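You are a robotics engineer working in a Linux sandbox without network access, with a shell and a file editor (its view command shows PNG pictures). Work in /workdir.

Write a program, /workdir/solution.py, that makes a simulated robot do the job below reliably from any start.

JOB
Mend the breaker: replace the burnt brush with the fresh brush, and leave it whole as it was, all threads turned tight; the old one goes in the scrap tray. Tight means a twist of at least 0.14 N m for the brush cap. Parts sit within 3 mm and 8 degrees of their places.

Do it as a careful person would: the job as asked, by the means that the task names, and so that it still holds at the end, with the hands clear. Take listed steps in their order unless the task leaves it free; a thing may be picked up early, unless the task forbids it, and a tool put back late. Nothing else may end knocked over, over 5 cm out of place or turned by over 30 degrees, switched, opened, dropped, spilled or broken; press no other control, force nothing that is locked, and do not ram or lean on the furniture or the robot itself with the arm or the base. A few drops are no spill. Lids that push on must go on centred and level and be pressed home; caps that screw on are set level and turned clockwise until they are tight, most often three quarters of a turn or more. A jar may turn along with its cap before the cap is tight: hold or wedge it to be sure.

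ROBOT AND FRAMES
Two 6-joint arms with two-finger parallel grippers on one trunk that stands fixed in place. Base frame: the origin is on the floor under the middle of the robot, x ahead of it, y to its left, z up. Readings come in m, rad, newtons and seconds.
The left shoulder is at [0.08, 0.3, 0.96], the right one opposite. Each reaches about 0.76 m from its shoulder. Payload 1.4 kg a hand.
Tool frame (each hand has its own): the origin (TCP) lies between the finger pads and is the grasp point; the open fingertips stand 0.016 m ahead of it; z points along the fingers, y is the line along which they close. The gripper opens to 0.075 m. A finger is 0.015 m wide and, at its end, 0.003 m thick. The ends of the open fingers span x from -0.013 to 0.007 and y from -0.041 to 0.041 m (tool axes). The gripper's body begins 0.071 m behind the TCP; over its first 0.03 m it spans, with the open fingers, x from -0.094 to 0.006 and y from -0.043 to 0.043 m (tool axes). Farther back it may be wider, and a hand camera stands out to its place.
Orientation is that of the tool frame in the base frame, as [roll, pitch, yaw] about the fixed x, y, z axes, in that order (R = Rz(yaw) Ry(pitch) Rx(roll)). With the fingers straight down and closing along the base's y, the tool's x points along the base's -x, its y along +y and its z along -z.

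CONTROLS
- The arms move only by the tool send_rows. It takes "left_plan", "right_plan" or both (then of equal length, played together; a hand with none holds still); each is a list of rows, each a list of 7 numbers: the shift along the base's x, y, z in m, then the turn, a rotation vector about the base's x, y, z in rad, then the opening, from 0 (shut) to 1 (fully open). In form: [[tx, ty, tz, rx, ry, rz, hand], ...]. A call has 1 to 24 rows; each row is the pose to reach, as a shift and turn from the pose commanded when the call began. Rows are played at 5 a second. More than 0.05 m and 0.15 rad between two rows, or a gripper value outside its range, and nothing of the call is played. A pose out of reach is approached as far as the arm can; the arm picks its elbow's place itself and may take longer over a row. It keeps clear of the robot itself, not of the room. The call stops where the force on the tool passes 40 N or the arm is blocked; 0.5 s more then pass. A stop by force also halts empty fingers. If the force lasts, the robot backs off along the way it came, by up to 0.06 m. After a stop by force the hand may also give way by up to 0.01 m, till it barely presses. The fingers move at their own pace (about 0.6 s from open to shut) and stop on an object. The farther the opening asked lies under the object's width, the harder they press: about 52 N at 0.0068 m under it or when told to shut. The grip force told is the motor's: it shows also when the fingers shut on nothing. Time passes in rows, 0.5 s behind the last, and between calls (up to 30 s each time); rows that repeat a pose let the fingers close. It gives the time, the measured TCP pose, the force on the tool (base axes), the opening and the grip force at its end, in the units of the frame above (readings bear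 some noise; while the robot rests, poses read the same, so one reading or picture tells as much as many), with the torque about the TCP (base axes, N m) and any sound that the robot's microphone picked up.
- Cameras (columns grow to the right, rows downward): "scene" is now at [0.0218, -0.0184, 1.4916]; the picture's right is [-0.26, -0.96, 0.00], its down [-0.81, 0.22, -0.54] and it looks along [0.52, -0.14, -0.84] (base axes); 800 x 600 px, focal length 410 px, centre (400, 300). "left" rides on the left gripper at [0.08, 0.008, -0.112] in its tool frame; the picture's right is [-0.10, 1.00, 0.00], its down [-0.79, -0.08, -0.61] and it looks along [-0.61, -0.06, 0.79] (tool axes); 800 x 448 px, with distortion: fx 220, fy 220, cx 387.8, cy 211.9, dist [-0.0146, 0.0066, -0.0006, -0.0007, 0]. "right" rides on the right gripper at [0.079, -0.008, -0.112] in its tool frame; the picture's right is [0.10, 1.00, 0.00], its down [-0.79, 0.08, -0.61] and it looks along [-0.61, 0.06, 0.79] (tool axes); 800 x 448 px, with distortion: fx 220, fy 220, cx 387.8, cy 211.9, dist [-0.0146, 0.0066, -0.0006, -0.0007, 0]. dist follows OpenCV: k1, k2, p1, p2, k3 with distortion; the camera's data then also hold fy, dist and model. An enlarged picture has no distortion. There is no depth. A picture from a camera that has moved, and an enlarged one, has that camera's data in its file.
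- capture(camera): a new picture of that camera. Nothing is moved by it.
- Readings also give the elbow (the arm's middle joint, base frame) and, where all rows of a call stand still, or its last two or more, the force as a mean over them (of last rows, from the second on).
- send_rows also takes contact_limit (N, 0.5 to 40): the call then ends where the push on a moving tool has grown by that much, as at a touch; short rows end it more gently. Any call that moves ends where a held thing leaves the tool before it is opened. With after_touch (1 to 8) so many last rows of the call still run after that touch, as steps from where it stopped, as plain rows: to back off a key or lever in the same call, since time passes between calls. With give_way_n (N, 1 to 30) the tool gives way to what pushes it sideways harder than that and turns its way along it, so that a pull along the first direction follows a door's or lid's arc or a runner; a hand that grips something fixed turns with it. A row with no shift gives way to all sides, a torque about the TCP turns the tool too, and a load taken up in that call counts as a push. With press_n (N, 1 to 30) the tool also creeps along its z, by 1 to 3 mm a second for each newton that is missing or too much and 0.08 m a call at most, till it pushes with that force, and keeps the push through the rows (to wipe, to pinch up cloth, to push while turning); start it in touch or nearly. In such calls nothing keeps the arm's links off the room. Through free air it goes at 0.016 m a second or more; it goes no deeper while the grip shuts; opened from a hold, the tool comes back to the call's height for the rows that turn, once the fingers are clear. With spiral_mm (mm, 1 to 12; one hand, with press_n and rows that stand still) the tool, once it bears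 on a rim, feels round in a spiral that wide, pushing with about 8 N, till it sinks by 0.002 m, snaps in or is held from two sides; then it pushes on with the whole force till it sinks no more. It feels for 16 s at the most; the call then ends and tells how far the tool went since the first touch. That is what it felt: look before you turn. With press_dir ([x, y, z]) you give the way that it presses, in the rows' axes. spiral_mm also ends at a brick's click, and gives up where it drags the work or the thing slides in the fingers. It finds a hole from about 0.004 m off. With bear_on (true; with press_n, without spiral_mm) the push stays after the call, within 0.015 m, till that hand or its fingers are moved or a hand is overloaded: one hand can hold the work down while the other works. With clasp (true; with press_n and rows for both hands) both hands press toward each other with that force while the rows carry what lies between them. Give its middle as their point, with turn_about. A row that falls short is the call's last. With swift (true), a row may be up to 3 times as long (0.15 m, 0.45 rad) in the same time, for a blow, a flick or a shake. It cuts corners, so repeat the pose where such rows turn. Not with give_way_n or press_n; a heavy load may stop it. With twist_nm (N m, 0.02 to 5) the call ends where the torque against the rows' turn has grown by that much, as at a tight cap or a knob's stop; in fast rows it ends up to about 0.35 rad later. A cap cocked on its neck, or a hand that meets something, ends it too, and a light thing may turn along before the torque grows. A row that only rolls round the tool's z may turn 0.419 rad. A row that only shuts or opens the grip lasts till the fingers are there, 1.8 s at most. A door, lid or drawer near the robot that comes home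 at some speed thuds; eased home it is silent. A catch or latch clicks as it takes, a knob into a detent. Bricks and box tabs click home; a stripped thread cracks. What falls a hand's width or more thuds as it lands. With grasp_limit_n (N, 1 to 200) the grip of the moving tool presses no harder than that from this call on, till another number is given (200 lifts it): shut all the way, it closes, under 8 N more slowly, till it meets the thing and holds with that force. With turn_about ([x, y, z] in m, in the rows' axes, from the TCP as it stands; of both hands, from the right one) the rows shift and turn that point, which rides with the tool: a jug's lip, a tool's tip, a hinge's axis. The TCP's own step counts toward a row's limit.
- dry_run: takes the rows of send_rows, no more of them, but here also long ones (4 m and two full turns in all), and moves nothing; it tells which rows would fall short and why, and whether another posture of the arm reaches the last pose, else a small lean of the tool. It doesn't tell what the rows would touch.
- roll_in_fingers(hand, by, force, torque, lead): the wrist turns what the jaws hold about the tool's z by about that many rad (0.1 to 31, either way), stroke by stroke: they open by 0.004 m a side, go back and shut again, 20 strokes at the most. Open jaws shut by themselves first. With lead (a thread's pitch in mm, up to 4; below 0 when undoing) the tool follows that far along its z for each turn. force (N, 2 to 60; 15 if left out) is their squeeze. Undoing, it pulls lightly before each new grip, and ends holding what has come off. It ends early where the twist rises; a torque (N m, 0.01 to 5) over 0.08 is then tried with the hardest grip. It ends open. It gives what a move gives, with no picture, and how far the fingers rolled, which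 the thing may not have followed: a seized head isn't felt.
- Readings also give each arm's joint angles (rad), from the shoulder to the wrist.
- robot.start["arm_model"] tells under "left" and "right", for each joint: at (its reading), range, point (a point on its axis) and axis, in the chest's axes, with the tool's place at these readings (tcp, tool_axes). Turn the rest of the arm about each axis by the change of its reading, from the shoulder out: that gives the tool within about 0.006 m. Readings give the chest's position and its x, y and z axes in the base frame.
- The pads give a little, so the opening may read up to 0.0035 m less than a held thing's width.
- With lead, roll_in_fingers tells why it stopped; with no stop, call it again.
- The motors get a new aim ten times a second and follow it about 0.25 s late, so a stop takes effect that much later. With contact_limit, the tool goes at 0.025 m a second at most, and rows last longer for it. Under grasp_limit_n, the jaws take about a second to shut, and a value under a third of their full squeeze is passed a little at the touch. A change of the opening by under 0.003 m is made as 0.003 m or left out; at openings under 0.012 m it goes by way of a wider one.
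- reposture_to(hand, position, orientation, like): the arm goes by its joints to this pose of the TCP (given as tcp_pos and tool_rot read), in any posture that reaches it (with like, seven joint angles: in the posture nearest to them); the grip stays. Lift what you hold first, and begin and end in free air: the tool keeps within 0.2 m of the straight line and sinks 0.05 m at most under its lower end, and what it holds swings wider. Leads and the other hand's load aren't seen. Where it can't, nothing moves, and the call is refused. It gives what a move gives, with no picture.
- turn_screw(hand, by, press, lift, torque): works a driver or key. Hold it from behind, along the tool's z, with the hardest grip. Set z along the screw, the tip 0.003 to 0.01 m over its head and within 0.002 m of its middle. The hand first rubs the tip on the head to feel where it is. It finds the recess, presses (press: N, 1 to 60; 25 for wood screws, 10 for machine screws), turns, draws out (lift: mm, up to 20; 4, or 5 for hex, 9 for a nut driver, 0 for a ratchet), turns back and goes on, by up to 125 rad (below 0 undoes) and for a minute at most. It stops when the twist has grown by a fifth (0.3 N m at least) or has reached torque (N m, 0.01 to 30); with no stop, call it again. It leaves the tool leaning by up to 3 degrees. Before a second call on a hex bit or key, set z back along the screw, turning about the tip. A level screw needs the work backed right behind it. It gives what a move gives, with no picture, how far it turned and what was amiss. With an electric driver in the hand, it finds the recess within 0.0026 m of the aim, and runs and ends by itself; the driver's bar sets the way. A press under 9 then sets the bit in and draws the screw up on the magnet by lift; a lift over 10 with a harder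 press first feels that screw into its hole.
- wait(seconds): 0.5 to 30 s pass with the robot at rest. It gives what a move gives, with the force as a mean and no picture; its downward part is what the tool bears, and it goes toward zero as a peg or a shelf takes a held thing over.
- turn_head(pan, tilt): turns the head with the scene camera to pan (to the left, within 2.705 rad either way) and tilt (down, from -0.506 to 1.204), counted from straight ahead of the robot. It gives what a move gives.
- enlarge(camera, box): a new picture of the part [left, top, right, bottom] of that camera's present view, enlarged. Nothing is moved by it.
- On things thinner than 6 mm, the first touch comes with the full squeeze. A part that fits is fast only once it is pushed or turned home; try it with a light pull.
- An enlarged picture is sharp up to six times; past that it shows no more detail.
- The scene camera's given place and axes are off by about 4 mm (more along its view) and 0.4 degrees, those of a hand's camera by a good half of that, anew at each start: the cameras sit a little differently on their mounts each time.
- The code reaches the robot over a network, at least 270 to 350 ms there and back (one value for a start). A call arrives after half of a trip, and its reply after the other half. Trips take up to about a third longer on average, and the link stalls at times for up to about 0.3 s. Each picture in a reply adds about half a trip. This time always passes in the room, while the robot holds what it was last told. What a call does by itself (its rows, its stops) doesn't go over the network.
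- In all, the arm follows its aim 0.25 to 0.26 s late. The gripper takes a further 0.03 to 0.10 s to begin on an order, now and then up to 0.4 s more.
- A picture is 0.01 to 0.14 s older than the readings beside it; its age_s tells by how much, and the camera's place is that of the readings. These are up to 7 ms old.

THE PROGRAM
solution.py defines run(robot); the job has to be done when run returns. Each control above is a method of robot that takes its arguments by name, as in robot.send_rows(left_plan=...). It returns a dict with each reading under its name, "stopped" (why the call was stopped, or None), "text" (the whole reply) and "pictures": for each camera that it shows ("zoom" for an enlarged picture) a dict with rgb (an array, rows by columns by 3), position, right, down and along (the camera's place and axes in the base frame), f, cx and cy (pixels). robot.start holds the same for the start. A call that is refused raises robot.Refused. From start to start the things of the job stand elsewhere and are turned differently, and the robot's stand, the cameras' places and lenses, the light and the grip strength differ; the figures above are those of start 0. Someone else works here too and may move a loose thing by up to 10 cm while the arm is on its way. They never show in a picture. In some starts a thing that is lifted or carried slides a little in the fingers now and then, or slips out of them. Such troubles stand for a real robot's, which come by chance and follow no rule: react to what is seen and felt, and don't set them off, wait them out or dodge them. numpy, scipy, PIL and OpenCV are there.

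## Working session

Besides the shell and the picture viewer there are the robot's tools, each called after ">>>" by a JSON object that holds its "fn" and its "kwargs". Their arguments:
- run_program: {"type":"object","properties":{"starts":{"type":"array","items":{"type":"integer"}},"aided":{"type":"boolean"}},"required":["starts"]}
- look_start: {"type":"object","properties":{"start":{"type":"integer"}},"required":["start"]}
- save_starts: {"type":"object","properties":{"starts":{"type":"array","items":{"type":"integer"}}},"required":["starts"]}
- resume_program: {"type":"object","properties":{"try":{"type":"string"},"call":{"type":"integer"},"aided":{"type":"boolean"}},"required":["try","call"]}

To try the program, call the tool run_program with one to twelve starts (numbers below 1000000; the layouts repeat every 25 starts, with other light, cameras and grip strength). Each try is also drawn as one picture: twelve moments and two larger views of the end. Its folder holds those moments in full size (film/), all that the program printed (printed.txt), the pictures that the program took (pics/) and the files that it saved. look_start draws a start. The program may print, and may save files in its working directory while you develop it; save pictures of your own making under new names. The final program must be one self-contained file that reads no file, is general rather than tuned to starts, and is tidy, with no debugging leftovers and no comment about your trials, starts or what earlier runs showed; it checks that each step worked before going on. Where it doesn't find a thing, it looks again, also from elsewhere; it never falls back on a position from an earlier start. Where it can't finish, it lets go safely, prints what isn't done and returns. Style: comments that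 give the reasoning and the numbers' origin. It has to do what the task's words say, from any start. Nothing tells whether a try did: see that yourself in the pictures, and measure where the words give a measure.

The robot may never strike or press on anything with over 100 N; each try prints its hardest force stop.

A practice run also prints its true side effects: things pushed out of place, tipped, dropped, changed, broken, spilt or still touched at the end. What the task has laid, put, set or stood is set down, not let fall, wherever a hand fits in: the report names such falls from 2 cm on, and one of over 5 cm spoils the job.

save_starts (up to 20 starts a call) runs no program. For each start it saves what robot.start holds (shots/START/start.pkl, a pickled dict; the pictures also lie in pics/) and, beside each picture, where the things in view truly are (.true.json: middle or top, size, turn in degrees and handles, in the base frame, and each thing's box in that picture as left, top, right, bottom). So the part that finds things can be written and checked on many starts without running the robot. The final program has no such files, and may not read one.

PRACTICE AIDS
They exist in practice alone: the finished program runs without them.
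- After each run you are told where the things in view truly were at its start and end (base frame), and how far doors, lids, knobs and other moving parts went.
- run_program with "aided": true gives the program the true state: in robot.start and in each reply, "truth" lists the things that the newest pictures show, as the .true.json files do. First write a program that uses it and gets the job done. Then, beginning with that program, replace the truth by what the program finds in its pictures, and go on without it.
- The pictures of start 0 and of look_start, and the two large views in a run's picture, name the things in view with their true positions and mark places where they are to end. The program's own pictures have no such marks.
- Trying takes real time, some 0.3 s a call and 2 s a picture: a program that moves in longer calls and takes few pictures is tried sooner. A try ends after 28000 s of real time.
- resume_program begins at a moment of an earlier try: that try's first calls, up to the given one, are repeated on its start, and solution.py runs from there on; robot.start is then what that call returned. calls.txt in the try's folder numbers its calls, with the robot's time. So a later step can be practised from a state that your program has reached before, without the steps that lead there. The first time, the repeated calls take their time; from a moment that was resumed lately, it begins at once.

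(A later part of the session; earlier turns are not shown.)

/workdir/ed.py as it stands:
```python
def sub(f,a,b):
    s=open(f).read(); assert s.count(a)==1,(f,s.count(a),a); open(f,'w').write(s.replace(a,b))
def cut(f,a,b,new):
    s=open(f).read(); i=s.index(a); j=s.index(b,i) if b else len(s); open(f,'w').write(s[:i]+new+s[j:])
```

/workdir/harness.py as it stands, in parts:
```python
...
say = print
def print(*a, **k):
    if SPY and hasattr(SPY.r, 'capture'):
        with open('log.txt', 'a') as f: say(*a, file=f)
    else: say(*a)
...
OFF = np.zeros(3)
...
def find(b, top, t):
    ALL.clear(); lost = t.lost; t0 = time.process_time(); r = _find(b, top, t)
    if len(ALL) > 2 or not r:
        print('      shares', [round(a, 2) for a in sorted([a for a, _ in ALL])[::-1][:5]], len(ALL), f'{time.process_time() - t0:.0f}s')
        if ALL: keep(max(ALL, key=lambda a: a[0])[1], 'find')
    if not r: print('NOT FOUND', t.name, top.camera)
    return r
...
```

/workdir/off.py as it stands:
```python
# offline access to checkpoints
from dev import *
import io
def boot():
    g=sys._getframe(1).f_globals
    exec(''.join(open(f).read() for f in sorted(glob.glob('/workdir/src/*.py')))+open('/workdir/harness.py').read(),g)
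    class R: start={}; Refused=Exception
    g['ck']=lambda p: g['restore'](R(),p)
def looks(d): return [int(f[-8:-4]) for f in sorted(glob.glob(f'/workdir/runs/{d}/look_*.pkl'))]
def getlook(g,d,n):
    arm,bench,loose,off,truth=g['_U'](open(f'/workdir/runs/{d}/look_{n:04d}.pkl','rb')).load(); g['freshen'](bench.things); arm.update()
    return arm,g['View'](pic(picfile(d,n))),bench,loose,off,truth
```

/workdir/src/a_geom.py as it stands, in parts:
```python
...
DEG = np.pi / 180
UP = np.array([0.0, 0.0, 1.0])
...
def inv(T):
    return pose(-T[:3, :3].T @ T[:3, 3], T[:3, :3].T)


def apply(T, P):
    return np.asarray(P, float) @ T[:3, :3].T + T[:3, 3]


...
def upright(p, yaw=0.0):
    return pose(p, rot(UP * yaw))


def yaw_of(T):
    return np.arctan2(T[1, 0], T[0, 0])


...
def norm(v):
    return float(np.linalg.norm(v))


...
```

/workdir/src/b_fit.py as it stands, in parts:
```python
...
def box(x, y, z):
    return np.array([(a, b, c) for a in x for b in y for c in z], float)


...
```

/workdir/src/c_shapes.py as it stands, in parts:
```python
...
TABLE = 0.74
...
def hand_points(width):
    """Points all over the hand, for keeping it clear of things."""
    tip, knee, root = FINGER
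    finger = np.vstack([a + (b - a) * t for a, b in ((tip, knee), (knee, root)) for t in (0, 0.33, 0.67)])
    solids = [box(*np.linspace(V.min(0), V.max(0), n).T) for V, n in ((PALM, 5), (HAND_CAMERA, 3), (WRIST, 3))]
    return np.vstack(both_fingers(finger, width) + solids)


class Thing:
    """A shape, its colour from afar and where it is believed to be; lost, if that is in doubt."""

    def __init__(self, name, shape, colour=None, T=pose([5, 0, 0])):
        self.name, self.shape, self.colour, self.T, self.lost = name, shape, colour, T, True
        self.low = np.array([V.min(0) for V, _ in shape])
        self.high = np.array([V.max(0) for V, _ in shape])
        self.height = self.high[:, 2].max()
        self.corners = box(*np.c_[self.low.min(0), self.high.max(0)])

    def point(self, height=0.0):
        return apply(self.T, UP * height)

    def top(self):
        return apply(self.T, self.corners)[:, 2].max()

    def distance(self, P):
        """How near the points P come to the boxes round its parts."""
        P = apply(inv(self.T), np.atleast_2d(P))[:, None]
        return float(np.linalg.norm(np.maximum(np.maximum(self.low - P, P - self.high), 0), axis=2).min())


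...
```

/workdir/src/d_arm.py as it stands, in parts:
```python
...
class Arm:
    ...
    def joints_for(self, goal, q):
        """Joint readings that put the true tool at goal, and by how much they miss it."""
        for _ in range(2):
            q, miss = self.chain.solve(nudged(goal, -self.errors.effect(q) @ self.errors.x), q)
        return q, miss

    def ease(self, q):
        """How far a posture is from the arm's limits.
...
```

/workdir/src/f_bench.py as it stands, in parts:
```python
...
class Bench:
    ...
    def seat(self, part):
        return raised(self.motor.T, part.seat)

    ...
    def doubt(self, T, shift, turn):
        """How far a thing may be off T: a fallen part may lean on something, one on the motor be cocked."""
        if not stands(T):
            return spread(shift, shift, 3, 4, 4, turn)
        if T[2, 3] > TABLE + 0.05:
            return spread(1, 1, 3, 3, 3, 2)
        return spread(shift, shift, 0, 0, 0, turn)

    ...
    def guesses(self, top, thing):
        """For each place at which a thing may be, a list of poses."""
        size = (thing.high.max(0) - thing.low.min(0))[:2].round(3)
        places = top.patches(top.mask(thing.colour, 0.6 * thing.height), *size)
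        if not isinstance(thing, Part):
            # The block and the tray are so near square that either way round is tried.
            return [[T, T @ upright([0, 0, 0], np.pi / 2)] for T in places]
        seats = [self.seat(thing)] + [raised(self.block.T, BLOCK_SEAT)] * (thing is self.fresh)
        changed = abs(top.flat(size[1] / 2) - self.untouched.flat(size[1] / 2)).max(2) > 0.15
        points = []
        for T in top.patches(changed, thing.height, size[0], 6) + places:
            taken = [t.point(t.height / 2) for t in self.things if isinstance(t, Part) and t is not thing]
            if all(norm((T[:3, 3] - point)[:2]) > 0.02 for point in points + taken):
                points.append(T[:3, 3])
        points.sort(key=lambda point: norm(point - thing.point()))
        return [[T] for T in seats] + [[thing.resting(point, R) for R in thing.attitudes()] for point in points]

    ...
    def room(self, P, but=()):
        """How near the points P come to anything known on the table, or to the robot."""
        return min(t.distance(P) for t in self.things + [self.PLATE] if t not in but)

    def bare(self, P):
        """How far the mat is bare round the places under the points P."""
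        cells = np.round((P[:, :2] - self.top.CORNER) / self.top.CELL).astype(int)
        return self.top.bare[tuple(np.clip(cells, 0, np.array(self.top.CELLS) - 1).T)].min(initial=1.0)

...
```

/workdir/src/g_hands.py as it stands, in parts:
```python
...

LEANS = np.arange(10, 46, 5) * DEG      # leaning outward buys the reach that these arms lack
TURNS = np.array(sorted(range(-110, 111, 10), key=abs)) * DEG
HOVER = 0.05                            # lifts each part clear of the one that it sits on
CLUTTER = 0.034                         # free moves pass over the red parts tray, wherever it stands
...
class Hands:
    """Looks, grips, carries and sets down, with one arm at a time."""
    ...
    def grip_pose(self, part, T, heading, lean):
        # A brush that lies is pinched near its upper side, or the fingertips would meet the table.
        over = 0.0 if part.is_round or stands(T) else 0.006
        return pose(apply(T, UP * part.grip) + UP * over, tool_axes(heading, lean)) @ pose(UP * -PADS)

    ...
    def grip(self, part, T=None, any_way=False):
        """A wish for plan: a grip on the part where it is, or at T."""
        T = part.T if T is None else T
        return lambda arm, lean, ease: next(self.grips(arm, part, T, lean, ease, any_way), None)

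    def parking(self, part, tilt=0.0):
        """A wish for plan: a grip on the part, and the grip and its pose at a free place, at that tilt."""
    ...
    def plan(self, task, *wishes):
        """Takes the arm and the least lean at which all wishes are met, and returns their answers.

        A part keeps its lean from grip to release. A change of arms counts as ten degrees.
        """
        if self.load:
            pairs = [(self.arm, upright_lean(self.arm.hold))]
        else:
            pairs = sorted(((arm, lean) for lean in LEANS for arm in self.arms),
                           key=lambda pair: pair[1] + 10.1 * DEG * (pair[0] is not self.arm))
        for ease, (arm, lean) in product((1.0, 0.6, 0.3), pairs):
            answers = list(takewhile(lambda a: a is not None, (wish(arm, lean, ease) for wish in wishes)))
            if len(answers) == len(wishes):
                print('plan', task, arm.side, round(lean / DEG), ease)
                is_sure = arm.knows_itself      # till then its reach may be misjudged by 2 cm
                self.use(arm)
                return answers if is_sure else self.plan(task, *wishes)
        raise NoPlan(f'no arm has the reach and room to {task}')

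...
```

>>> {"fn": "run_program", "kwargs": {"starts": [400,401,402,403,404,405,406,407,408,409,410,411], "aided": true}}

```text
start 400: the program ran to its end; ended at 708 s after 390 calls; force stops 0; side effects: none; picture: runs/038_start400/film.png
truly, at the start (base frame, m): fresh brush middle [0.435, -0.08, 0.765], turned -81.0 degrees; brush cover middle [0.393, 0.055, 0.866], turned -81.0 degrees; scrap top [0.288, -0.063, 0.744], turned -75.0 degrees; red tray middle [0.276, 0.376, 0.758], turned -81.0 degrees; scrap tray middle [0.288, -0.063, 0.754], turned -75.0 degrees; brush leaflet middle [0.622, 0.11, 0.873], turned -85.0 degrees
truly, at the end (base frame, m): fresh brush middle [0.393, 0.055, 0.854], turned -82.0 degrees; brush cover middle [0.393, 0.055, 0.866], turned -81.0 degrees; burnt brush middle [0.288, -0.064, 0.766], turned -41.0 degrees; scrap top [0.288, -0.063, 0.744], turned -75.0 degrees; red tray middle [0.276, 0.376, 0.758], turned -81.0 degrees; scrap tray middle [0.288, -0.063, 0.754], turned -75.0 degrees
ALL DONE [] 390 706.2

start 401: the program ran to its end; ended at 669 s after 355 calls; force stops 0; side effects: none; picture: runs/038_start401/film.png
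truly, at the start (base frame, m): fresh brush middle [0.485, 0.02, 0.765], turned -81.0 degrees; brush cover middle [0.443, 0.155, 0.866], turned -81.0 degrees; scrap top [0.322, -0.016, 0.744], turned -81.0 degrees; red tray middle [0.326, 0.476, 0.758], turned -81.0 degrees; brush leaflet middle [0.674, 0.255, 0.873], turned -77.0 degrees; scrap tray middle [0.322, -0.016, 0.754], turned -81.0 degrees
truly, at the end (base frame, m): fresh brush middle [0.443, 0.155, 0.854], turned -81.0 degrees; brush cover middle [0.443, 0.155, 0.866], turned -81.0 degrees; burnt brush middle [0.322, -0.016, 0.766], turned -81.0 degrees; scrap top [0.322, -0.016, 0.744], turned -81.0 degrees; red tray middle [0.326, 0.476, 0.758], turned -81.0 degrees; brush leaflet middle [0.674, 0.255, 0.873], turned -77.0 degrees
ALL DONE [] 355 666.7

start 402: the program ran to its end; ended at 737 s after 391 calls; force stops 0; side effects: none; picture: runs/038_start402/film.png
truly, at the start (base frame, m): fresh brush middle [0.485, -0.08, 0.765], turned -81.0 degrees; brush cover middle [0.443, 0.055, 0.866], turned -81.0 degrees; scrap top [0.351, -0.075, 0.744], turned -84.0 degrees; red tray middle [0.326, 0.376, 0.758], turned -81.0 degrees; scrap tray middle [0.351, -0.075, 0.754], turned -84.0 degrees; brush leaflet middle [0.664, 0.109, 0.873], turned -80.0 degrees
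truly, at the end (base frame, m): fresh brush middle [0.443, 0.056, 0.854], turned -80.0 degrees; brush cover middle [0.443, 0.055, 0.866], turned -83.0 degrees; burnt brush middle [0.352, -0.076, 0.766], turned -81.0 degrees; scrap top [0.351, -0.075, 0.744], turned -84.0 degrees; red tray middle [0.326, 0.376, 0.758], turned -81.0 degrees; scrap tray middle [0.351, -0.075, 0.754], turned -84.0 degrees
ALL DONE [] 391 735.2

start 403: the program ran to its end; ended at 676 s after 361 calls; force stops 0; side effects: none; picture: runs/038_start403/film.png
truly, at the start (base frame, m): fresh brush middle [0.485, 0.02, 0.765], turned -81.0 degrees; brush cover middle [0.443, 0.155, 0.866], turned -81.0 degrees; scrap top [0.307, 0.156, 0.744], turned -46.0 degrees; scrap tray middle [0.307, 0.156, 0.754], turned -46.0 degrees; red tray middle [0.326, 0.476, 0.758], turned -81.0 degrees; brush leaflet middle [0.633, 0.28, 0.873], turned -89.0 degrees
truly, at the end (base frame, m): fresh brush middle [0.444, 0.156, 0.854], turned -81.0 degrees; brush cover middle [0.443, 0.155, 0.866], turned -81.0 degrees; burnt brush middle [0.307, 0.155, 0.766], turned -51.0 degrees; scrap top [0.307, 0.156, 0.744], turned -46.0 degrees; red tray middle [0.326, 0.476, 0.758], turned -81.0 degrees; scrap tray middle [0.307, 0.156, 0.754], turned -46.0 degrees; brush leaflet middle [0.633, 0.28, 0.873], turned -89.0 degrees
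ALL DONE [] 361 673.6

start 404: the program ran to its end; ended at 705 s after 371 calls; force stops 0; side effects: none; picture: runs/038_start404/film.png
truly, at the start (base frame, m): fresh brush middle [0.535, -0.03, 0.765], turned -81.0 degrees; brush cover middle [0.493, 0.105, 0.866], turned -81.0 degrees; scrap top [0.405, -0.039, 0.744], turned -52.0 degrees; red tray middle [0.376, 0.426, 0.758], turned -81.0 degrees; scrap tray middle [0.405, -0.039, 0.754], turned -52.0 degrees; brush leaflet middle [0.697, 0.148, 0.873], turned -78.0 degrees
truly, at the end (base frame, m): fresh brush middle [0.494, 0.105, 0.854], turned -81.0 degrees; brush cover middle [0.493, 0.105, 0.866], turned -81.0 degrees; burnt brush middle [0.405, -0.041, 0.766], turned -81.0 degrees; scrap top [0.405, -0.039, 0.744], turned -52.0 degrees; red tray middle [0.376, 0.426, 0.758], turned -81.0 degrees
ALL DONE [] 371 703.4

start 405: the program ran to its end; ended at 529 s after 280 calls; force stops 0; side effects: none; picture: runs/038_start405/film.png
truly, at the start (base frame, m): fresh brush middle [0.485, -0.08, 0.765], turned -81.0 degrees; brush cover middle [0.443, 0.055, 0.866], turned -81.0 degrees; scrap top [0.32, -0.104, 0.744], turned -76.0 degrees; red tray middle [0.326, 0.376, 0.758], turned -81.0 degrees; scrap tray middle [0.32, -0.104, 0.754], turned -76.0 degrees; brush leaflet middle [0.644, 0.163, 0.873], turned -79.0 degrees
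truly, at the end (base frame, m): fresh brush middle [0.442, 0.055, 0.854], turned -81.0 degrees; brush cap middle [0.223, 0.189, 0.755], turned -114.0 degrees; brush cover middle [0.315, 0.056, 0.76], turned -141.0 degrees; burnt brush middle [0.318, -0.104, 0.766], turned -121.0 degrees; scrap top [0.32, -0.104, 0.744], turned -76.0 degrees; red tray middle [0.326, 0.376, 0.758], turned -81.0 degrees; scrap tray middle [0.32, -0.104, 0.754], turned -76.0 degrees; brush leaflet middle [0.644, 0.163, 0.873], turned -79.0 degrees
UNDONE ['screw_the_cap_on', 'press_the_cover_on'] 280 525.0
TROUBLE screw the cap on: the cap is not seen where it should be
 TROUBLE screw the cap on: no arm has the reach and room to move the cap
 TROUBLE screw the cap on: no arm has the reach and room to move the cap
 TROUBLE screw the cap on: no arm has the reach and room to move the cap
 TROUBLE screw the cap on: no arm has the reach and room to move the cap

start 406: the program ran to its end; ended at 765 s after 411 calls; force stops 0; side effects: none; picture: runs/038_start406/film.png
truly, at the start (base frame, m): fresh brush middle [0.485, -0.13, 0.765], turned -81.0 degrees; brush cover middle [0.443, 0.005, 0.866], turned -81.0 degrees; scrap top [0.324, -0.061, 0.744], turned 76.0 degrees; red tray middle [0.326, 0.326, 0.758], turned -81.0 degrees; scrap tray middle [0.324, -0.061, 0.754], turned 76.0 degrees; brush leaflet middle [0.684, 0.065, 0.873], turned -77.0 degrees
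truly, at the end (base frame, m): fresh brush middle [0.443, 0.006, 0.854], turned -81.0 degrees; brush cover middle [0.443, 0.005, 0.866], turned -82.0 degrees; burnt brush middle [0.324, -0.061, 0.766], turned -61.0 degrees; scrap top [0.324, -0.061, 0.744], turned 76.0 degrees; red tray middle [0.326, 0.326, 0.758], turned -81.0 degrees; scrap tray middle [0.324, -0.061, 0.754], turned 76.0 degrees
ALL DONE [] 411 763.0

start 407: the program ran to its end; ended at 744 s after 428 calls; force stops 0; side effects: none; picture: runs/038_start407/film.png
truly, at the start (base frame, m): fresh brush middle [0.485, -0.13, 0.765], turned -81.0 degrees; brush cover middle [0.443, 0.005, 0.866], turned -81.0 degrees; scrap top [0.33, -0.149, 0.744], turned -73.0 degrees; red tray middle [0.326, 0.326, 0.758], turned -81.0 degrees; scrap tray middle [0.33, -0.149, 0.754], turned -73.0 degrees; brush leaflet middle [0.627, 0.129, 0.873], turned -94.0 degrees
truly, at the end (base frame, m): fresh brush middle [0.444, 0.006, 0.854], turned -81.0 degrees; brush cover middle [0.443, 0.005, 0.866], turned -81.0 degrees; burnt brush middle [0.332, -0.152, 0.766], turned -121.0 degrees; scrap top [0.33, -0.149, 0.744], turned -73.0 degrees; red tray middle [0.326, 0.326, 0.758], turned -81.0 degrees; scrap tray middle [0.33, -0.149, 0.754], turned -73.0 degrees; brush leaflet middle [0.627, 0.129, 0.873], turned -94.0 degrees
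ALL DONE [] 428 742.8

start 408: the program ran to its end; ended at 674 s after 366 calls; force stops 0; side effects: none; picture: runs/038_start408/film.png
truly, at the start (base frame, m): fresh brush middle [0.535, -0.03, 0.765], turned -81.0 degrees; brush cover middle [0.493, 0.105, 0.866], turned -81.0 degrees; scrap top [0.427, -0.035, 0.744], turned -26.0 degrees; red tray middle [0.376, 0.426, 0.758], turned -81.0 degrees; scrap tray middle [0.427, -0.035, 0.754], turned -26.0 degrees; brush leaflet middle [0.725, 0.201, 0.873], turned -78.0 degrees
truly, at the end (base frame, m): fresh brush middle [0.494, 0.105, 0.854], turned -81.0 degrees; brush cover middle [0.493, 0.105, 0.866], turned -82.0 degrees; burnt brush middle [0.429, -0.035, 0.766], turned -81.0 degrees; scrap top [0.427, -0.035, 0.744], turned -26.0 degrees; red tray middle [0.376, 0.426, 0.758], turned -81.0 degrees
ALL DONE [] 366 672.4

start 409: the program ran to its end; ended at 661 s after 361 calls; force stops 0; side effects: none; picture: runs/038_start409/film.png
truly, at the start (base frame, m): fresh brush middle [0.485, -0.18, 0.765], turned -81.0 degrees; brush cover middle [0.443, -0.045, 0.866], turned -81.0 degrees; scrap top [0.321, -0.138, 0.744], turned -161.0 degrees; red tray middle [0.326, 0.276, 0.758], turned -81.0 degrees; scrap tray middle [0.321, -0.138, 0.754], turned -161.0 degrees; brush leaflet middle [0.661, 0.087, 0.873], turned -81.0 degrees
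truly, at the end (base frame, m): brush cover middle [0.443, -0.045, 0.866], turned -82.0 degrees; burnt brush middle [0.32, -0.138, 0.766], turned -81.0 degrees; scrap top [0.321, -0.138, 0.744], turned -161.0 degrees; red tray middle [0.326, 0.276, 0.758], turned -81.0 degrees; scrap tray middle [0.321, -0.138, 0.754], turned -161.0 degrees
ALL DONE [] 361 659.4

start 410: the program ran to its end; ended at 691 s after 382 calls; force stops 0; side effects: none; picture: runs/038_start410/film.png
truly, at the start (base frame, m): fresh brush middle [0.485, -0.08, 0.765], turned -81.0 degrees; brush cover middle [0.443, 0.055, 0.866], turned -81.0 degrees; scrap top [0.291, 0.047, 0.744], turned 129.0 degrees; red tray middle [0.326, 0.376, 0.758], turned -81.0 degrees; scrap tray middle [0.291, 0.047, 0.754], turned 129.0 degrees; brush leaflet middle [0.696, 0.122, 0.873], turned -75.0 degrees
truly, at the end (base frame, m): fresh brush middle [0.444, 0.056, 0.854], turned -81.0 degrees; brush cover middle [0.443, 0.055, 0.866], turned -80.0 degrees; burnt brush middle [0.293, 0.05, 0.766], turned -41.0 degrees; scrap top [0.291, 0.047, 0.744], turned 129.0 degrees; red tray middle [0.326, 0.376, 0.758], turned -81.0 degrees
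ALL DONE [] 382 689.5

start 411: the program ran to its end; ended at 713 s after 400 calls; force stops 0; side effects: none; picture: runs/038_start411/film.png
truly, at the start (base frame, m): fresh brush middle [0.485, -0.13, 0.765], turned -81.0 degrees; brush cover middle [0.443, 0.005, 0.866], turned -81.0 degrees; scrap top [0.314, -0.073, 0.744], turned 156.0 degrees; red tray middle [0.326, 0.326, 0.758], turned -81.0 degrees; scrap tray middle [0.314, -0.073, 0.754], turned 156.0 degrees; brush leaflet middle [0.682, 0.089, 0.873], turned -67.0 degrees
truly, at the end (base frame, m): fresh brush middle [0.444, 0.005, 0.854], turned -81.0 degrees; brush cover middle [0.443, 0.005, 0.866], turned -81.0 degrees; burnt brush middle [0.313, -0.074, 0.766], turned -50.0 degrees; scrap top [0.314, -0.073, 0.744], turned 156.0 degrees; red tray middle [0.326, 0.326, 0.758], turned -81.0 degrees; scrap tray middle [0.314, -0.073, 0.754], turned 156.0 degrees
ALL DONE [] 400 710.8
```

```bash
cd /workdir && grep -n -E "plan|find|TROUBLE|checkpoint|MOVED|LOOK FAILED" runs/038_start405/log.txt | cut -c1-190 | tail -42
```

```text
19:   find scene fresh brush False 0.91  vs truth [-0.8  0.3 -0.2] tilt 0.0/0 yaw 98/-81.0
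20:plan unscrew the cap left 15 1.0
29:plan set the cap down left 15 1.0
33:=== checkpoint unscrew_the_cap at call 158 t=294
34:   find scene scrap tray False 0.74  vs truth [ 0.1 -0.6  0. ] tilt 0.0/0 yaw 105/-76.0
35:   find scene cover False 1.0  vs truth [-0.4 -0.   0.1] tilt 0.0/0 yaw -141/-141.0
36:   find scene cap False 0.98  vs truth [ 0.4 -0.8  0.2] tilt 0.2/0 yaw -81/-120.0
37:   find scene fresh brush False 0.91  vs truth [-0.8  0.2 -0.2] tilt 0.0/0 yaw 98/-81.0
38:plan move the burnt brush left 15 1.0
43:=== checkpoint scrap_the_burnt_brush at call 183 t=338
44:   find scene scrap tray False 0.75  vs truth [ 0.  -0.5  0.2] tilt 0.2/0 yaw 105/-76.0
45:   find scene cover False 1.0  vs truth [-0.4 -0.   0.1] tilt 0.0/0 yaw -141/-141.0
46:   find scene cap False 0.97  vs truth [ 0.4 -0.7  0.2] tilt 0.2/0 yaw -80/-120.0
47:   find scene fresh brush False 0.88  vs truth [-0.8  0.2 -0.2] tilt 0.0/0 yaw 98/-81.0
48:plan move the fresh brush right 25 1.0
51:plan move the fresh brush right 30 1.0
58:=== checkpoint fit_the_fresh_brush at call 222 t=399
59:   find scene scrap tray False 0.75  vs truth [ 0.1 -0.5  0.2] tilt 0.2/0 yaw 105/-76.0
60:   find scene cover False 1.0  vs truth [-0.4  0.   0.1] tilt 0.0/0 yaw -141/-141.0
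61:   find scene cap False 0.97  vs truth [ 0.5 -0.7  0.2] tilt 0.2/0 yaw -80/-120.0
62:plan move the cap left 15 1.0
63:   [233] LOOK FAILED ['motor:188/0.85 cap:83/0.01', 'motor:187/0.85 cap:82/0.01', 'motor:188/0.86 cap:82/0.01', 'motor:189/0.84 cap:65/0.18', 'motor:188/0.84 cap:83/0.00', 'motor:188/0.84
64:TROUBLE screw the cap on: the cap is not seen where it should be
65:   find scene scrap tray False 0.75  vs truth [ 0.  -0.5  0.2] tilt 0.2/0 yaw 105/-76.0
66:   find scene cover False 1.0  vs truth [-0.4  0.   0.1] tilt 0.0/0 yaw -140/-141.0
67:   find scene cap True 0.99  vs truth [-0.1 -0.5  0.1] tilt 0.0/0 yaw -78/-114.0
69:TROUBLE screw the cap on: no arm has the reach and room to move the cap
70:   find scene scrap tray False 0.75  vs truth [-0.  -0.5  0.2] tilt 0.2/0 yaw 105/-76.0
71:   find scene cover False 1.0  vs truth [-0.4  0.   0.1] tilt 0.0/0 yaw -140/-141.0
72:   find scene cap False 0.99  vs truth [-0.1 -0.4  0.1] tilt 0.0/0 yaw -78/-114.0
73:TROUBLE screw the cap on: no arm has the reach and room to move the cap
74:   find scene scrap tray False 0.75  vs truth [ 0.  -0.6  0.2] tilt 0.2/0 yaw 105/-76.0
75:   find scene cover False 1.0  vs truth [-0.4  0.   0.1] tilt 0.0/0 yaw -140/-141.0
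76:   find scene cap False 1.0  vs truth [-0.1 -0.5  0.1] tilt 0.0/0 yaw -78/-114.0
77:TROUBLE screw the cap on: no arm has the reach and room to move the cap
78:   find scene scrap tray False 0.75  vs truth [-0.  -0.6  0.2] tilt 0.2/0 yaw 105/-76.0
79:   find scene cover False 1.0  vs truth [-0.4  0.   0.1] tilt 0.0/0 yaw -140/-141.0
80:   find scene cap False 1.0  vs truth [-0.1 -0.4  0.1] tilt 0.0/0 yaw -77/-114.0
81:TROUBLE screw the cap on: no arm has the reach and room to move the cap
82:   find scene scrap tray False 0.75  vs truth [-0.  -0.5  0.2] tilt 0.2/0 yaw 105/-76.0
83:   find scene cover False 1.0  vs truth [-0.4  0.   0.1] tilt 0.0/0 yaw -140/-141.0
84:   find scene cap False 1.0  vs truth [-0.1 -0.5  0.1] tilt 0.0/0 yaw -77/-114.0
```

View /workdir/runs/038_start405/film.png

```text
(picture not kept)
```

```bash
cd /workdir && cat > t7.py <<'E'
from off import *
boot()
job=ck('038_start405/ck_fit_the_fresh_brush.pkl'); b=job.bench; cap=b.cap
print('parked',1000*cap.point(), 'broadside', b.broadside/DEG)
T=upright([0.223,0.189,TABLE]); T[:3,3]+=OFF*[1,1,0]; cap.T=T
hand=hand_points(cap.gape); body=hand[:,2]<-0.05
for arm in job.arms:
  print(arm.side)
  for lean in (-20,-10,0,10,20,30):
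    row=''
    for h in range(-180,180,20):
        G=job.grip_pose(cap,T,h*DEG,lean*DEG); P=apply(G,hand)
        q,miss=arm.joints_for(G,arm.chain.home)
        row+=f'{(arm.ease(q) if miss<1e-4 else -1):4.1f}/{1000*b.room(P,[cap]):<3.0f}'
    print(f'{lean:3d}',row)
print(job.arms[0].chain.low/DEG, job.arms[0].chain.high/DEG, job.arms[0].chain.points)
E
python t7.py; grep -h -B2 -A4 "not seen where" runs/0[23]*/log.txt | grep -E "find scene cap True" | head
```

```text
parked [270.2 145.6 740.2] broadside 9.11405514612651
left
-20 -1.0/0   0.9/0   1.6/0   2.0/0   2.1/0   2.1/0   2.1/2   2.2/11  2.2/9   2.2/12  2.2/11  2.1/11  2.1/2   1.5/0   0.8/0  -1.0/0  -1.0/0  -1.0/0  
-10 -1.0/0   0.4/0   1.5/0   2.0/0   2.2/0   2.2/0   2.2/0   2.2/1   2.2/2   2.2/2   2.2/2   2.2/1   1.9/0   1.5/0   0.5/0  -1.0/0  -1.0/0  -1.0/0  
  0 -1.0/0  -1.0/0   1.2/0   1.8/0   2.0/0   2.2/0   2.2/0   2.2/0   2.2/0   2.2/0   2.2/0   2.0/0   1.8/0   1.4/0  -1.0/0  -1.0/0  -1.0/0  -1.0/0  
 10 -1.0/0  -1.0/0   0.6/0   1.7/0   1.7/0   1.7/0   1.7/0   1.7/0   1.7/0   1.7/0   1.7/0   1.7/0   1.7/0   0.8/0  -1.0/0  -1.0/0  -1.0/0  -1.0/0  
 20 -1.0/0  -1.0/0   0.0/0   1.4/0   1.5/0   1.3/0   1.1/0   1.1/0   1.1/0   1.2/0   1.3/0   1.6/0   1.6/0   0.2/0  -1.0/0  -1.0/0  -1.0/0  -1.0/0  
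 30 -1.0/0  -1.0/0  -1.0/0   0.8/0   1.4/0   0.9/0   0.6/0   0.4/0   0.4/0   0.6/0   1.0/0   1.5/0   0.9/0  -1.0/0  -1.0/0  -1.0/0  -1.0/0  -1.0/0  
right
-20  1.1/0  -1.0/0  -1.0/0  -1.0/0  -1.0/0  -1.0/0  -1.0/2   1.0/11  0.6/9  -1.0/12 -1.0/11 -1.0/11 -1.0/2  -1.0/0  -1.0/0  -1.0/0  -1.0/0   0.3/0  
-10  1.0/0  -1.0/0  -1.0/0  -1.0/0  -1.0/0  -1.0/0  -1.0/0   0.9/1   0.7/2  -1.0/2  -1.0/2  -1.0/1  -1.0/0  -1.0/0  -1.0/0  -1.0/0  -1.0/0   0.6/0  
  0  0.9/0  -1.0/0  -1.0/0  -1.0/0  -1.0/0  -1.0/0  -1.0/0   0.7/0   0.8/0   0.4/0  -1.0/0  -1.0/0  -1.0/0  -1.0/0  -1.0/0  -1.0/0   0.3/0   0.7/0  
 10  0.8/0  -1.0/0  -1.0/0  -1.0/0  -1.0/0  -1.0/0  -1.0/0   0.4/0   0.8/0   0.8/0   0.8/0   0.8/0   0.8/0   0.8/0   0.8/0   0.8/0   0.8/0   0.8/0  
 20  0.4/0  -1.0/0  -1.0/0  -1.0/0  -1.0/0  -1.0/0  -1.0/0   0.1/0   0.7/0   0.9/0   1.1/0   1.2/0   1.2/0   1.2/0   1.2/0   1.1/0   1.0/0   0.7/0  
 30 -1.0/0  -1.0/0  -1.0/0  -1.0/0  -1.0/0  -1.0/0  -1.0/0  -1.0/0   0.5/0   1.0/0   1.3/0   1.4/0   1.5/0   1.5/0   1.4/0   1.3/0   1.1/0   0.7/0  
[-148.  -88.    2.  -88.    2. -118.] [173. 118. 175.  88. 178. 118.] [[0.1 0.3 0.9]
 [0.1 0.3 1. ]
 [0.2 0.3 1.2]
 [0.4 0.3 1.1]
 [0.5 0.3 1.1]
 [0.4 0.3 1. ]]
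   find scene cap True 0.99  vs truth [-0.1 -0.5  0.1] tilt 0.0/0 yaw -78/-114.0
```

```bash
cd /workdir && python - <<'E'
from ed import *
f='src/g_hands.py'
sub(f,"""LEANS = np.arange(10, 46, 5) * DEG      # leaning outward buys the reach that these arms lack
""","""LEANS = np.arange(10, 46, 5) * DEG      # leaning outward buys the reach that these arms lack
BACK_LEANS = np.arange(5, -31, -5) * DEG        # close to the robot, only these clear its plate
""")
sub(f,"""            pairs = sorted(((arm, lean) for lean in LEANS for arm in self.arms),
                           key=lambda pair: pair[1] + 10.1 * DEG * (pair[0] is not self.arm))
""","""            leans = [*LEANS, *BACK_LEANS]
            pairs = sorted(product(self.arms, leans),
                           key=lambda pair: leans.index(pair[1]) + 2.1 * (pair[0] is not self.arm))
""")
E
cat > t8.py <<'E'
from off import *
boot()
import builtins
Hands.use=lambda s,a: None
LOG=[]
def print(*a,**k): LOG.append(a)
def run1(d,name):
    job=ck(f'{d}/ck_{"fit_the_fresh_brush" if name=="cap" else "screw_the_cap_on"}.pkl'); b=job.bench; part=getattr(b,name)
    for a in job.arms: a.knows_itself=True
    p0=part.point(); r=part.widths[0]/2; t0=time.time()
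    # take the part out of the bare map
    top=b.top; m=(top.bare>0)|(np.linalg.norm(top.xy-p0[:2],axis=2)<r+0.018)
    top.bare=cv2.distanceTransform(np.pad(m.astype(np.uint8),1),cv2.DIST_L2,5)[1:-1,1:-1]*top.CELL
    say(d,name,'parked',(1000*p0[:2]).round(),'motor',(1000*b.motor.point()[:2]).round(),'tray',(1000*b.tray.point()[:2]).round())
    for dx in np.arange(0.1,-0.101,-0.025):
        row=''
        for dy in np.arange(0.1,-0.101,-0.025):
            p=p0+[dx,dy,0]; p[2]=TABLE
            if np.hypot(dx,dy)>0.101: row+='      '; continue
            if min(t.distance(p+UP*0.005) for t in b.things if t is not part)<r+0.008 or p[0]<0.205 or (b.bare(p[None])<r*0.7 and p[0]>0.23): row+='  .   '; continue
            part.T=upright(p,yaw_of(part.T)); wish=job.sweep if name=='cap' else job.grip(part,b.seat(part))
            try: job.plan('x',wish,job.grip(part)); l=LOG[-1]; row+=f'{l[2][0]}{l[3]:<3d}{"  +*"[[1,1,.6,.3].index(l[4])]} '
            except NoPlan:
                try: job.plan('x',job.parking(part)); l=LOG[-1]; row+=f'{l[2][0].upper()}{l[3]:<3d}{"  +*"[[1,1,.6,.3].index(l[4])]} '
                except NoPlan: row+=' XXX  '
        say(f'{1000*(p0[0]+dx):4.0f}',row)
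    say(round(time.time()-t0),'s')
for a in sys.argv[2:]: run1(a,sys.argv[1])
E
(timeout 550 python t8.py cap 038_start405 038_start400 > o1.txt 2>&1 &) ; timeout 550 python t8.py cover 038_start400 038_start409; sleep 20; cat o1.txt
```

```text
038_start400 cover parked [254.  58.] motor [384.  56.] tray [280. -63.]
 354                           .                           
 329               .     .     .     .     .               
 304         .     .     .     .     .     .     .         
 279         .     .     .    XXX   XXX    .     .         
 254 r35 * r35 + l30 + l-10  l10   l10     .     .     .   
 229       l-10+ l-10+ l-20  l-10+ l-10+   .     .         
 204         .     .     .     .     .     .     .         
 179               .     .     .     .     .               
 154                           .                           
47 s
038_start409 cover parked [301. -36.] motor [436. -47.] tray [ 315. -141.]
 401                           .                           
 376               .     .     .     .     .               
 351         .     .     .     .     .     .     .         
 326         .   r40 +   .   r20 +   .     .     .         
 301 r40   r35   r30   r15   r15   r15     .     .     .   
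 276       r15   r15   r15   r15   r15     .     .         
 251       r15   r15   r15   r15   r15     .     .         
 226             r-15  r-15  r-15  r-15  r-10+             
 201                           .                           
23 s
```

```bash
cd /workdir && sleep 5; cat o1.txt
```

```text
(no output)
```

```bash
cd /workdir && sleep 45; cat o1.txt; pgrep -fa t8.py
```

```text
7109 timeout 550 python t8.py cap 038_start405 038_start400
```

```bash
cd /workdir && for i in $(seq 50); do pgrep -f t8.py >/dev/null || break; sleep 10; done; cat o1.txt
```

```text
038_start405 cap parked [270. 146.] motor [429.  53.] tray [ 306. -106.]
 370                           .                           
 345               .     .     .     .     .               
 320       l30   l30 + r45 * r35 * r40 +   .     .         
 295       l30   l25 + r35 + r35 + r25 +   .     .         
 270   .   l15   l15   l15   l15   l15   r25 *   .     .   
 245       l15   l15   l15   l15   l15   l30 +   .         
 220       L-20  L-20  L-20  L-20  L-25  L-15+ L-15+       
 195               .     .     .     .     .               
 170                           .                           
151 s
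038_start400 cap parked [235. 539.] motor [384.  56.] tray [280. -63.]
 335                         l10                           
 310               .   l10   l10     .     .               
 285         .     .   l10   l10     .     .     .         
 260         .     .     .   l10     .     .     .         
 235   .     .     .     .   l10   l10     .     .     .   
 210       l10   l10   l10   l10   l10   l10   l10         
 185         .     .     .     .     .     .     .         
 160               .     .     .     .     .               
 135                           .                           
6 s
```

```bash
cd /workdir && python - <<'E'
from ed import *
f='src/c_shapes.py'
sub(f,"""        self.low = np.array([V.min(0) for V, _ in shape])
        self.high = np.array([V.max(0) for V, _ in shape])
        self.height = self.high[:, 2].max()
        self.corners = box(*np.c_[self.low.min(0), self.high.max(0)])
""","""        self.extents = np.array([(V @ self.WAYS.T).max(0) for V, _ in shape])
        V = np.vstack([V for V, _ in shape])
        self.corners, self.height = box(*np.c_[V.min(0), V.max(0)]), V[:, 2].max()
""")
sub(f,'''lost, if that is in doubt."""

''','''lost, if that is in doubt."""
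    WAYS = np.array([np.divide(v, norm(v)) for v in product((-1, 0, 1), repeat=3) if any(v)])

''')
sub(f,'''        """How near the points P come to the boxes round its parts."""
        P = apply(inv(self.T), np.atleast_2d(P))[:, None]
        return float(np.linalg.norm(np.maximum(np.maximum(self.low - P, P - self.high), 0), axis=2).min())
''','''        """How near the points P come to it, at the least; each part is wrapped in 26 planes."""
        along = apply(inv(self.T), np.atleast_2d(P)) @ self.WAYS.T
        return max(float((along[:, None] - self.extents).max(2).min()), 0.0)
''')
sub('src/f_bench.py',"size = (thing.high.max(0) - thing.low.min(0))[:2].round(3)","size = np.ptp(thing.corners, axis=0)[:2].round(3)")
E
grep -n "\.low\b\|\.high\b" src/*.py | grep -v chain | head; timeout 250 python t8.py cover 038_start400; for s in 301 313 309 304; do echo == $s; grep -n -E "DROP|find (scene|left|right) .* True|NOT FOUND|shares|plan |TROUBLE" runs/037_start$s/log.txt | cut -c1-150 | head -42; done
```

```text
src/d_arm.py:19:        self.low, self.high = np.array(model['range'])[real].T
src/d_arm.py:44:            q = np.clip(q + dq * min(1, 0.4 / max(abs(dq).max(), 1e-9)), self.low, self.high)
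038_start400 cover parked [254.  58.] motor [384.  56.] tray [280. -63.]
 354                           .                           
 329               .     .     .     .     .               
 304         .     .     .     .     .     .     .         
 279         .     .     .   l35 * l35 +   .     .         
 254 l25 + r30   l20   l10   l10   l10     .     .     .   
 229       l-10+ l-20  l-20  l-15  l-10+   .     .         
 204         .     .     .     .     .     .     .         
 179               .     .     .     .     .               
 154                           .                           
24 s
== 301
2:   find scene block True 0.91 [476.2  20.2 740. ] tilt 0
3:   find scene scrap tray True 0.9 [314.2 -16.6 740. ] tilt 0
4:      shares [0.9, 0.43, 0.31, 0.3, 0.28] 8 1s
5:   find scene fresh brush True 0.96  vs truth [-0.2 -0.  -0.2] tilt 0.0/0 yaw 99/-81.0
6:plan set the cover down left 10 1.0
9:plan set the cover down left 10 1.0
13:DROP cover from [ -4.   0. 182.]
14:TROUBLE take the cover off: the cover has slipped out of the fingers
16:   find scene cover True 1.0  vs truth [0.1 0.3 0.2] tilt 1.4/0 yaw -81/-83.0
18:plan set the cover down left 10 1.0
26:plan unscrew the cap left 10 1.0
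35:plan set the cap down left 10 1.0
37:DROP cap from [-34.   6. 160.]
38:TROUBLE unscrew the cap: the cap has slipped out of the fingers
41:   find scene cap True 0.5 [478.4 173.2 740.1] tilt 0
42:      shares [0.5, 0.48, 0.48, 0.46, 0.46] 101 9s
43:NOT FOUND cap scene
45:   find scene cap True 0.56 [708.2 356.3 754.7] tilt 85
46:      shares [0.56, 0.54, 0.49, 0.48, 0.48] 91 8s
47:NOT FOUND cap scene
48:   find scene cap True 0.57 [694.7 390.8 758.6] tilt 96
49:      shares [0.57, 0.53, 0.49, 0.48, 0.47] 101 9s
50:NOT FOUND cap scene
52:   find left cap True 0.53 [759.2 314.5 759.5] tilt 94
53:      shares [0.53, 0.51, 0.5, 0.48, 0.46] 101 9s
54:NOT FOUND cap left
58:   find right cap True 1.0 [278.3   1.6 755.8] tilt 91
59:      shares [1.0, 0.94, 0.89, 0.82, 0.7] 41 5s
64:      shares [0.52, 0.51, 0.48, 0.47, 0.46] 102 8s
65:NOT FOUND cap scene
68:      shares [0.56, 0.54, 0.49, 0.49, 0.47] 102 8s
69:NOT FOUND cap scene
71:      shares [0.58, 0.54, 0.49, 0.49, 0.44] 102 8s
72:NOT FOUND cap scene
73:plan move the burnt brush left 10 1.0
78:DROP burnt brush from [-121. -173.   48.]
79:TROUBLE scrap the burnt brush: the burnt brush has slipped out of the fingers
83:      shares [0.54, 0.5, 0.49, 0.47, 0.47] 92 8s
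84:NOT FOUND cap scene
85:   find scene burnt brush True 0.96  vs truth [ 3.  -0.5 -4.1] tilt 0.0/0 yaw 89/-91.0
86:      shares [0.96, 0.81, 0.58, 0.51, 0.47] 21 2s
89:      shares [0.62, 0.55, 0.54, 0.47, 0.47] 82 7s
== 313
2:   find scene block True 0.87 [481.3 -87.6 740. ] tilt 0
3:      shares [0.87, 0.56, 0.47, 0.44, 0.35] 8 1s
4:   find scene scrap tray True 0.96  vs truth [-0.3  0.1  0. ] tilt 0.0/0 yaw 111/111.0
5:   find scene fresh brush True 0.93  vs truth [-1.2 -0.2 -0.1] tilt 0.0/0 yaw 99/-81.0
6:plan set the cover down left 10 1.0
9:plan set the cover down left 10 1.0
14:DROP cover from [-101.   -6.  141.]
15:TROUBLE take the cover off: the cover has slipped out of the fingers
17:   find scene cover True 0.94  vs truth [ 0.4 -0.4  1.5] tilt 178.6/180 yaw -1/-27.0
18:      shares [0.94, 0.76, 0.46, 0.4, 0.39] 11 1s
24:plan unscrew the cap left 10 1.0
33:plan set the cap down left 10 1.0
35:DROP cap from [-109.   82.  119.]
36:TROUBLE unscrew the cap: the cap has slipped out of the fingers
39:   find scene cap True 0.57  vs truth [ 208.  -116.4   -1.9] tilt 0.0/90 yaw -61/-131.0
40:      shares [0.57, 0.55, 0.55, 0.53, 0.52] 91 7s
41:NOT FOUND cap scene
43:   find scene cap True 0.57  vs truth [ 0.  -1.1  0.2] tilt 88.8/90 yaw -46/-131.0
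44:      shares [0.57, 0.55, 0.54, 0.53, 0.52] 91 7s
45:NOT FOUND cap scene
46:   find scene cap True 0.6  vs truth [434.1 104.1   0.1] tilt 93.6/90 yaw 19/-131.0
47:      shares [0.6, 0.59, 0.55, 0.52, 0.51] 91 7s
48:NOT FOUND cap scene
50:   find left cap True 0.85  vs truth [-0.7 -0.4 -0.3] tilt 89.3/90 yaw -131/-131.0
51:      shares [0.85, 0.78, 0.7, 0.66, 0.62] 101 10s
56:      shares [0.55, 0.52, 0.52, 0.51, 0.48] 92 7s
57:NOT FOUND cap scene
60:plan move the burnt brush left 10 1.0
69:      shares [0.59, 0.56, 0.48, 0.48, 0.47] 82 7s
70:NOT FOUND cap scene
73:plan move the fresh brush right 30 1.0
76:plan move the fresh brush right 30 1.0
80:DROP fresh brush from [  2. -22. 138.]
81:TROUBLE fit the fresh brush: the fresh brush has slipped out of the fingers
85:      shares [0.56, 0.55, 0.54, 0.53, 0.52] 92 7s
86:NOT FOUND cap scene
87:   find scene fresh brush True 0.8  vs truth [ 10.4 128.6 107.4] tilt 0.8/90 yaw -81/166.0
88:      shares [0.8, 0.54, 0.52, 0.52, 0.5] 162 9s
90:plan move the fresh brush left 10 1.0
93:TROUBLE fit the fresh brush: the fresh brush is not seen where it should be
97:      shares [0.55, 0.54, 0.52, 0.52, 0.48] 82 7s
98:NOT FOUND cap scene
== 309
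2:   find scene block True 0.88 [ 471.6 -183.8  740. ] tilt 0
3:      shares [0.88, 0.49, 0.45, 0.43, 0.4] 8 1s
4:   find scene scrap tray True 0.96  vs truth [ 0.6 -0.  -0. ] tilt 0.0/0 yaw 19/-161.0
5:   find scene fresh brush True 0.89  vs truth [-0.6  0.4 -0.2] tilt 0.0/0 yaw 98/-81.0
6:      shares [0.89, 0.29, 0.26, 0.0, 0.0] 82 7s
7:plan set the cover down right 10 1.0
10:plan set the cover down right 10 1.0
14:DROP cover from [ -1.  -2. 178.]
15:TROUBLE take the cover off: the cover has slipped out of the fingers
17:   find scene cover True 1.0  vs truth [ 1.  -0.7 -1.3] tilt 7.6/8 yaw -81/-84.0
19:plan set the cover down right 10 1.0
27:   find scene cover True 1.0  vs truth [ 0.3 -1.1  0.1] tilt 0.0/0 yaw 9/18.0
28:      shares [1.0, 0.84, 0.38, 0.35, 0.35] 11 1s
30:plan unscrew the cap right 10 1.0
39:plan set the cap down right 10 1.0
48:plan move the burnt brush right 15 1.0
51:DROP burnt brush from [-60. -48. 122.]
52:TROUBLE scrap the burnt brush: the burnt brush has slipped out of the fingers
56:   find scene burnt brush True 0.68  vs truth [ 2.  -1.6 -3.6] tilt 87.8/90 yaw -100/80.0
57:      shares [0.68, 0.64, 0.56, 0.56, 0.52] 181 12s
64:plan move the fresh brush right 15 1.0
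67:DROP fresh brush from [  4. -21. 141.]
68:TROUBLE fit the fresh brush: the fresh brush has slipped out of the fingers
72:   find scene fresh brush True 0.62  vs truth [-33.6 193.3 110.4] tilt 0.5/90 yaw -81/-95.0
73:      shares [0.62, 0.49, 0.48, 0.48, 0.46] 162 12s
74:plan move the fresh brush right 15 1.0
76:TROUBLE fit the fresh brush: the fresh brush is not seen where it should be
80:plan move the fresh brush right 15 1.0
82:TROUBLE fit the fresh brush: the fresh brush is not seen where it should be
86:plan move the fresh brush right 15 1.0
88:TROUBLE fit the fresh brush: the fresh brush is not seen where it should be
92:plan move the fresh brush right 15 1.0
94:TROUBLE fit the fresh brush: the fresh brush is not seen where it should be
== 304
2:   find scene block True 0.82 [526.2 -30.6 740. ] tilt 0
3:      shares [0.82, 0.52, 0.5, 0.5, 0.4] 8 1s
4:   find scene scrap tray True 0.96 [396.9 -39.7 740. ] tilt 0
5:   find scene fresh brush True 0.9  vs truth [-1.6  0.  -0.1] tilt 0.0/0 yaw 99/-81.0
6:plan set the cover down left 15 1.0
9:plan set the cover down left 15 1.0
14:DROP cover from [-94. -16. 143.]
15:TROUBLE take the cover off: the cover has slipped out of the fingers
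17:   find scene cover True 1.0  vs truth [-0.6  0.6  0.1] tilt 0.0/0 yaw -147/-116.0
18:      shares [1.0, 0.82, 0.41, 0.4, 0.33] 11 1s
24:plan unscrew the cap left 15 1.0
33:plan set the cap down left 15 1.0
34:DROP cap from [-50.  -6. 137.]
35:TROUBLE unscrew the cap: the cap has slipped out of the fingers
38:   find scene cap True 0.95  vs truth [-0.2  0.1 -0.3] tilt 89.6/90 yaw -71/-70.0
39:      shares [0.95, 0.94, 0.57, 0.53, 0.53] 11 1s
46:plan move the burnt brush left 15 1.0
50:DROP burnt brush from [ -79. -133.   61.]
51:TROUBLE scrap the burnt brush: the burnt brush has slipped out of the fingers
55:   find scene burnt brush True 0.93  vs truth [-0.5  0.8 -0.1] tilt 0.0/0 yaw 99/-80.0
56:      shares [0.93, 0.72, 0.61, 0.54, 0.5] 21 2s
58:TROUBLE scrap the burnt brush: no arm has the reach and room to move the burnt brush
64:TROUBLE scrap the burnt brush: no arm has the reach and room to move the burnt brush
70:TROUBLE scrap the burnt brush: no arm has the reach and room to move the burnt brush
76:TROUBLE scrap the burnt brush: no arm has the reach and room to move the burnt brush
87:plan move the fresh brush left 35 0.6
90:DROP fresh brush from [  41. -103.   73.]
91:TROUBLE fit the fresh brush: the fresh brush has slipped out of the fingers
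96:   find scene fresh brush True 0.81  vs truth [  7.2  -0.9 -13.2] tilt 89.6/90 yaw 33/-56.0
97:      shares [0.81, 0.79, 0.72, 0.56, 0.55] 182 14s
98:plan set the fresh brush down right 15 0.3
101:plan set the fresh brush down right 10 0.3
104:TROUBLE fit the fresh brush: the fresh brush does not come away
110:      shares [0.81, 0.72, 0.56, 0.54, 0.49] 163 12s
111:TROUBLE fit the fresh brush: no arm has the reach and room to move the fresh brush
117:      shares [0.79, 0.72, 0.51, 0.51, 0.49] 163 12s
118:TROUBLE fit the fresh brush: no arm has the reach and room to move the fresh brush
124:      shares [0.81, 0.75, 0.53, 0.51, 0.47] 163 13s
125:TROUBLE fit the fresh brush: no arm has the reach and room to move the fresh brush
131:      shares [0.81, 0.72, 0.54, 0.53, 0.51] 163 13s
```

```bash
cd /workdir && cat > t9.py <<'E'
from off import *
boot()
def caps(d):
    return [(int(l.split()[0]),l) for l in open(f'runs/{d}/calls.txt') if l.split()[3]=='capture']
for s in (301,313,309,304):
    d=f'037_start{s}'; print(s,[(n,l.split(None,4)[4].strip()[:22]) for n,l in caps(d)][:14]); print([os.path.basename(f) for f in sorted(glob.glob(f'runs/{d}/fit_*find.jpg'))][:14])
E
python t9.py | cut -c1-520; head -3 runs/037_start313/calls.txt | cut -c1-200
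```

```text
1 2.8 s send_rows
2 5.7 s send_rows
3 7.3 s turn_headTraceback (most recent call last):
  File "/workdir/t9.py", line 6, in <module>
    d=f'037_start{s}'; print(s,[(n,l.split(None,4)[4].strip()[:22]) for n,l in caps(d)][:14]); print([os.path.basename(f) for f in sorted(glob.glob(f'runs/{d}/fit_*find.jpg'))][:14])
                                   ~~~~~~~~~~~~~~~^^^
IndexError: list index out of range
```

```bash
cd /workdir && for s in 301 313 309 304; do echo $s; ls runs/037_start$s/pics | grep -E "scene.png" | tr '\n' ' ' | cut -c1-330; echo; ls runs/037_start$s | grep find.jpg | tr '\n' ' ' | cut -c1-400; echo; done; ls runs/037_start313/pics | grep true | head -3
```

```text
301
000_scene.png 005_scene.png 047_scene.png 079_scene.png 201_scene.png 219_scene.png 232_scene.png 282_scene.png 300_scene.png 315_scene.png 353_scene.png 372_scene.png 385_scene.png 402_scene.png 434_scene.png 470_scene.png 495_scene.png 509_scene.png 543_scene.png 569_scene.png 587_scene.png 603_scene.png 621_scene.png 637_scen

fit_0010_find.jpg fit_0180_find.jpg fit_0194_find.jpg fit_0208_find.jpg fit_0222_find.jpg fit_0239_find.jpg fit_0258_find.jpg fit_0274_find.jpg fit_0289_find.jpg fit_0326_find.jpg fit_0328_find.jpg fit_0342_find.jpg fit_0358_find.jpg fit_0373_find.jpg fit_0403_find.jpg fit_0440_find.jpg fit_0450_find.jpg fit_0464_find.jpg fit_0478_find.jpg fit_0513_find.jpg fit_0523_find.jpg fit_0537_find.jpg fit_

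313
000_scene.png 005_scene.png 054_scene.png 062_scene.png 201_scene.png 218_scene.png 231_scene.png 261_scene.png 278_scene.png 305_scene.png 321_scene.png 355_scene.png 382_scene.png 397_scene.png 412_scene.png 428_scene.png 443_scene.png 459_scene.png 474_scene.png 489_scene.png 

fit_0009_find.jpg fit_0047_find.jpg fit_0181_find.jpg fit_0195_find.jpg fit_0208_find.jpg fit_0222_find.jpg fit_0239_find.jpg fit_0280_find.jpg fit_0329_find.jpg fit_0339_find.jpg fit_0369_find.jpg fit_0400_find.jpg fit_0431_find.jpg 

309
000_scene.png 005_scene.png 050_scene.png 086_scene.png 234_scene.png 259_scene.png 277_scene.png 304_scene.png 330_scene.png 345_scene.png 360_scene.png 372_scene.png 

fit_0009_find.jpg fit_0016_find.jpg fit_0074_find.jpg fit_0238_find.jpg fit_0281_find.jpg 

304
000_scene.png 005_scene.png 046_scene.png 054_scene.png 192_scene.png 200_scene.png 228_scene.png 241_scene.png 253_scene.png 265_scene.png 273_scene.png 281_scene.png 312_scene.png 368_scene.png 391_scene.png 413_scene.png 431_scene.png 

fit_0009_find.jpg fit_0041_find.jpg fit_0165_find.jpg fit_0200_find.jpg fit_0292_find.jpg fit_0345_find.jpg fit_0367_find.jpg fit_0389_find.jpg fit_0407_find.jpg 
```

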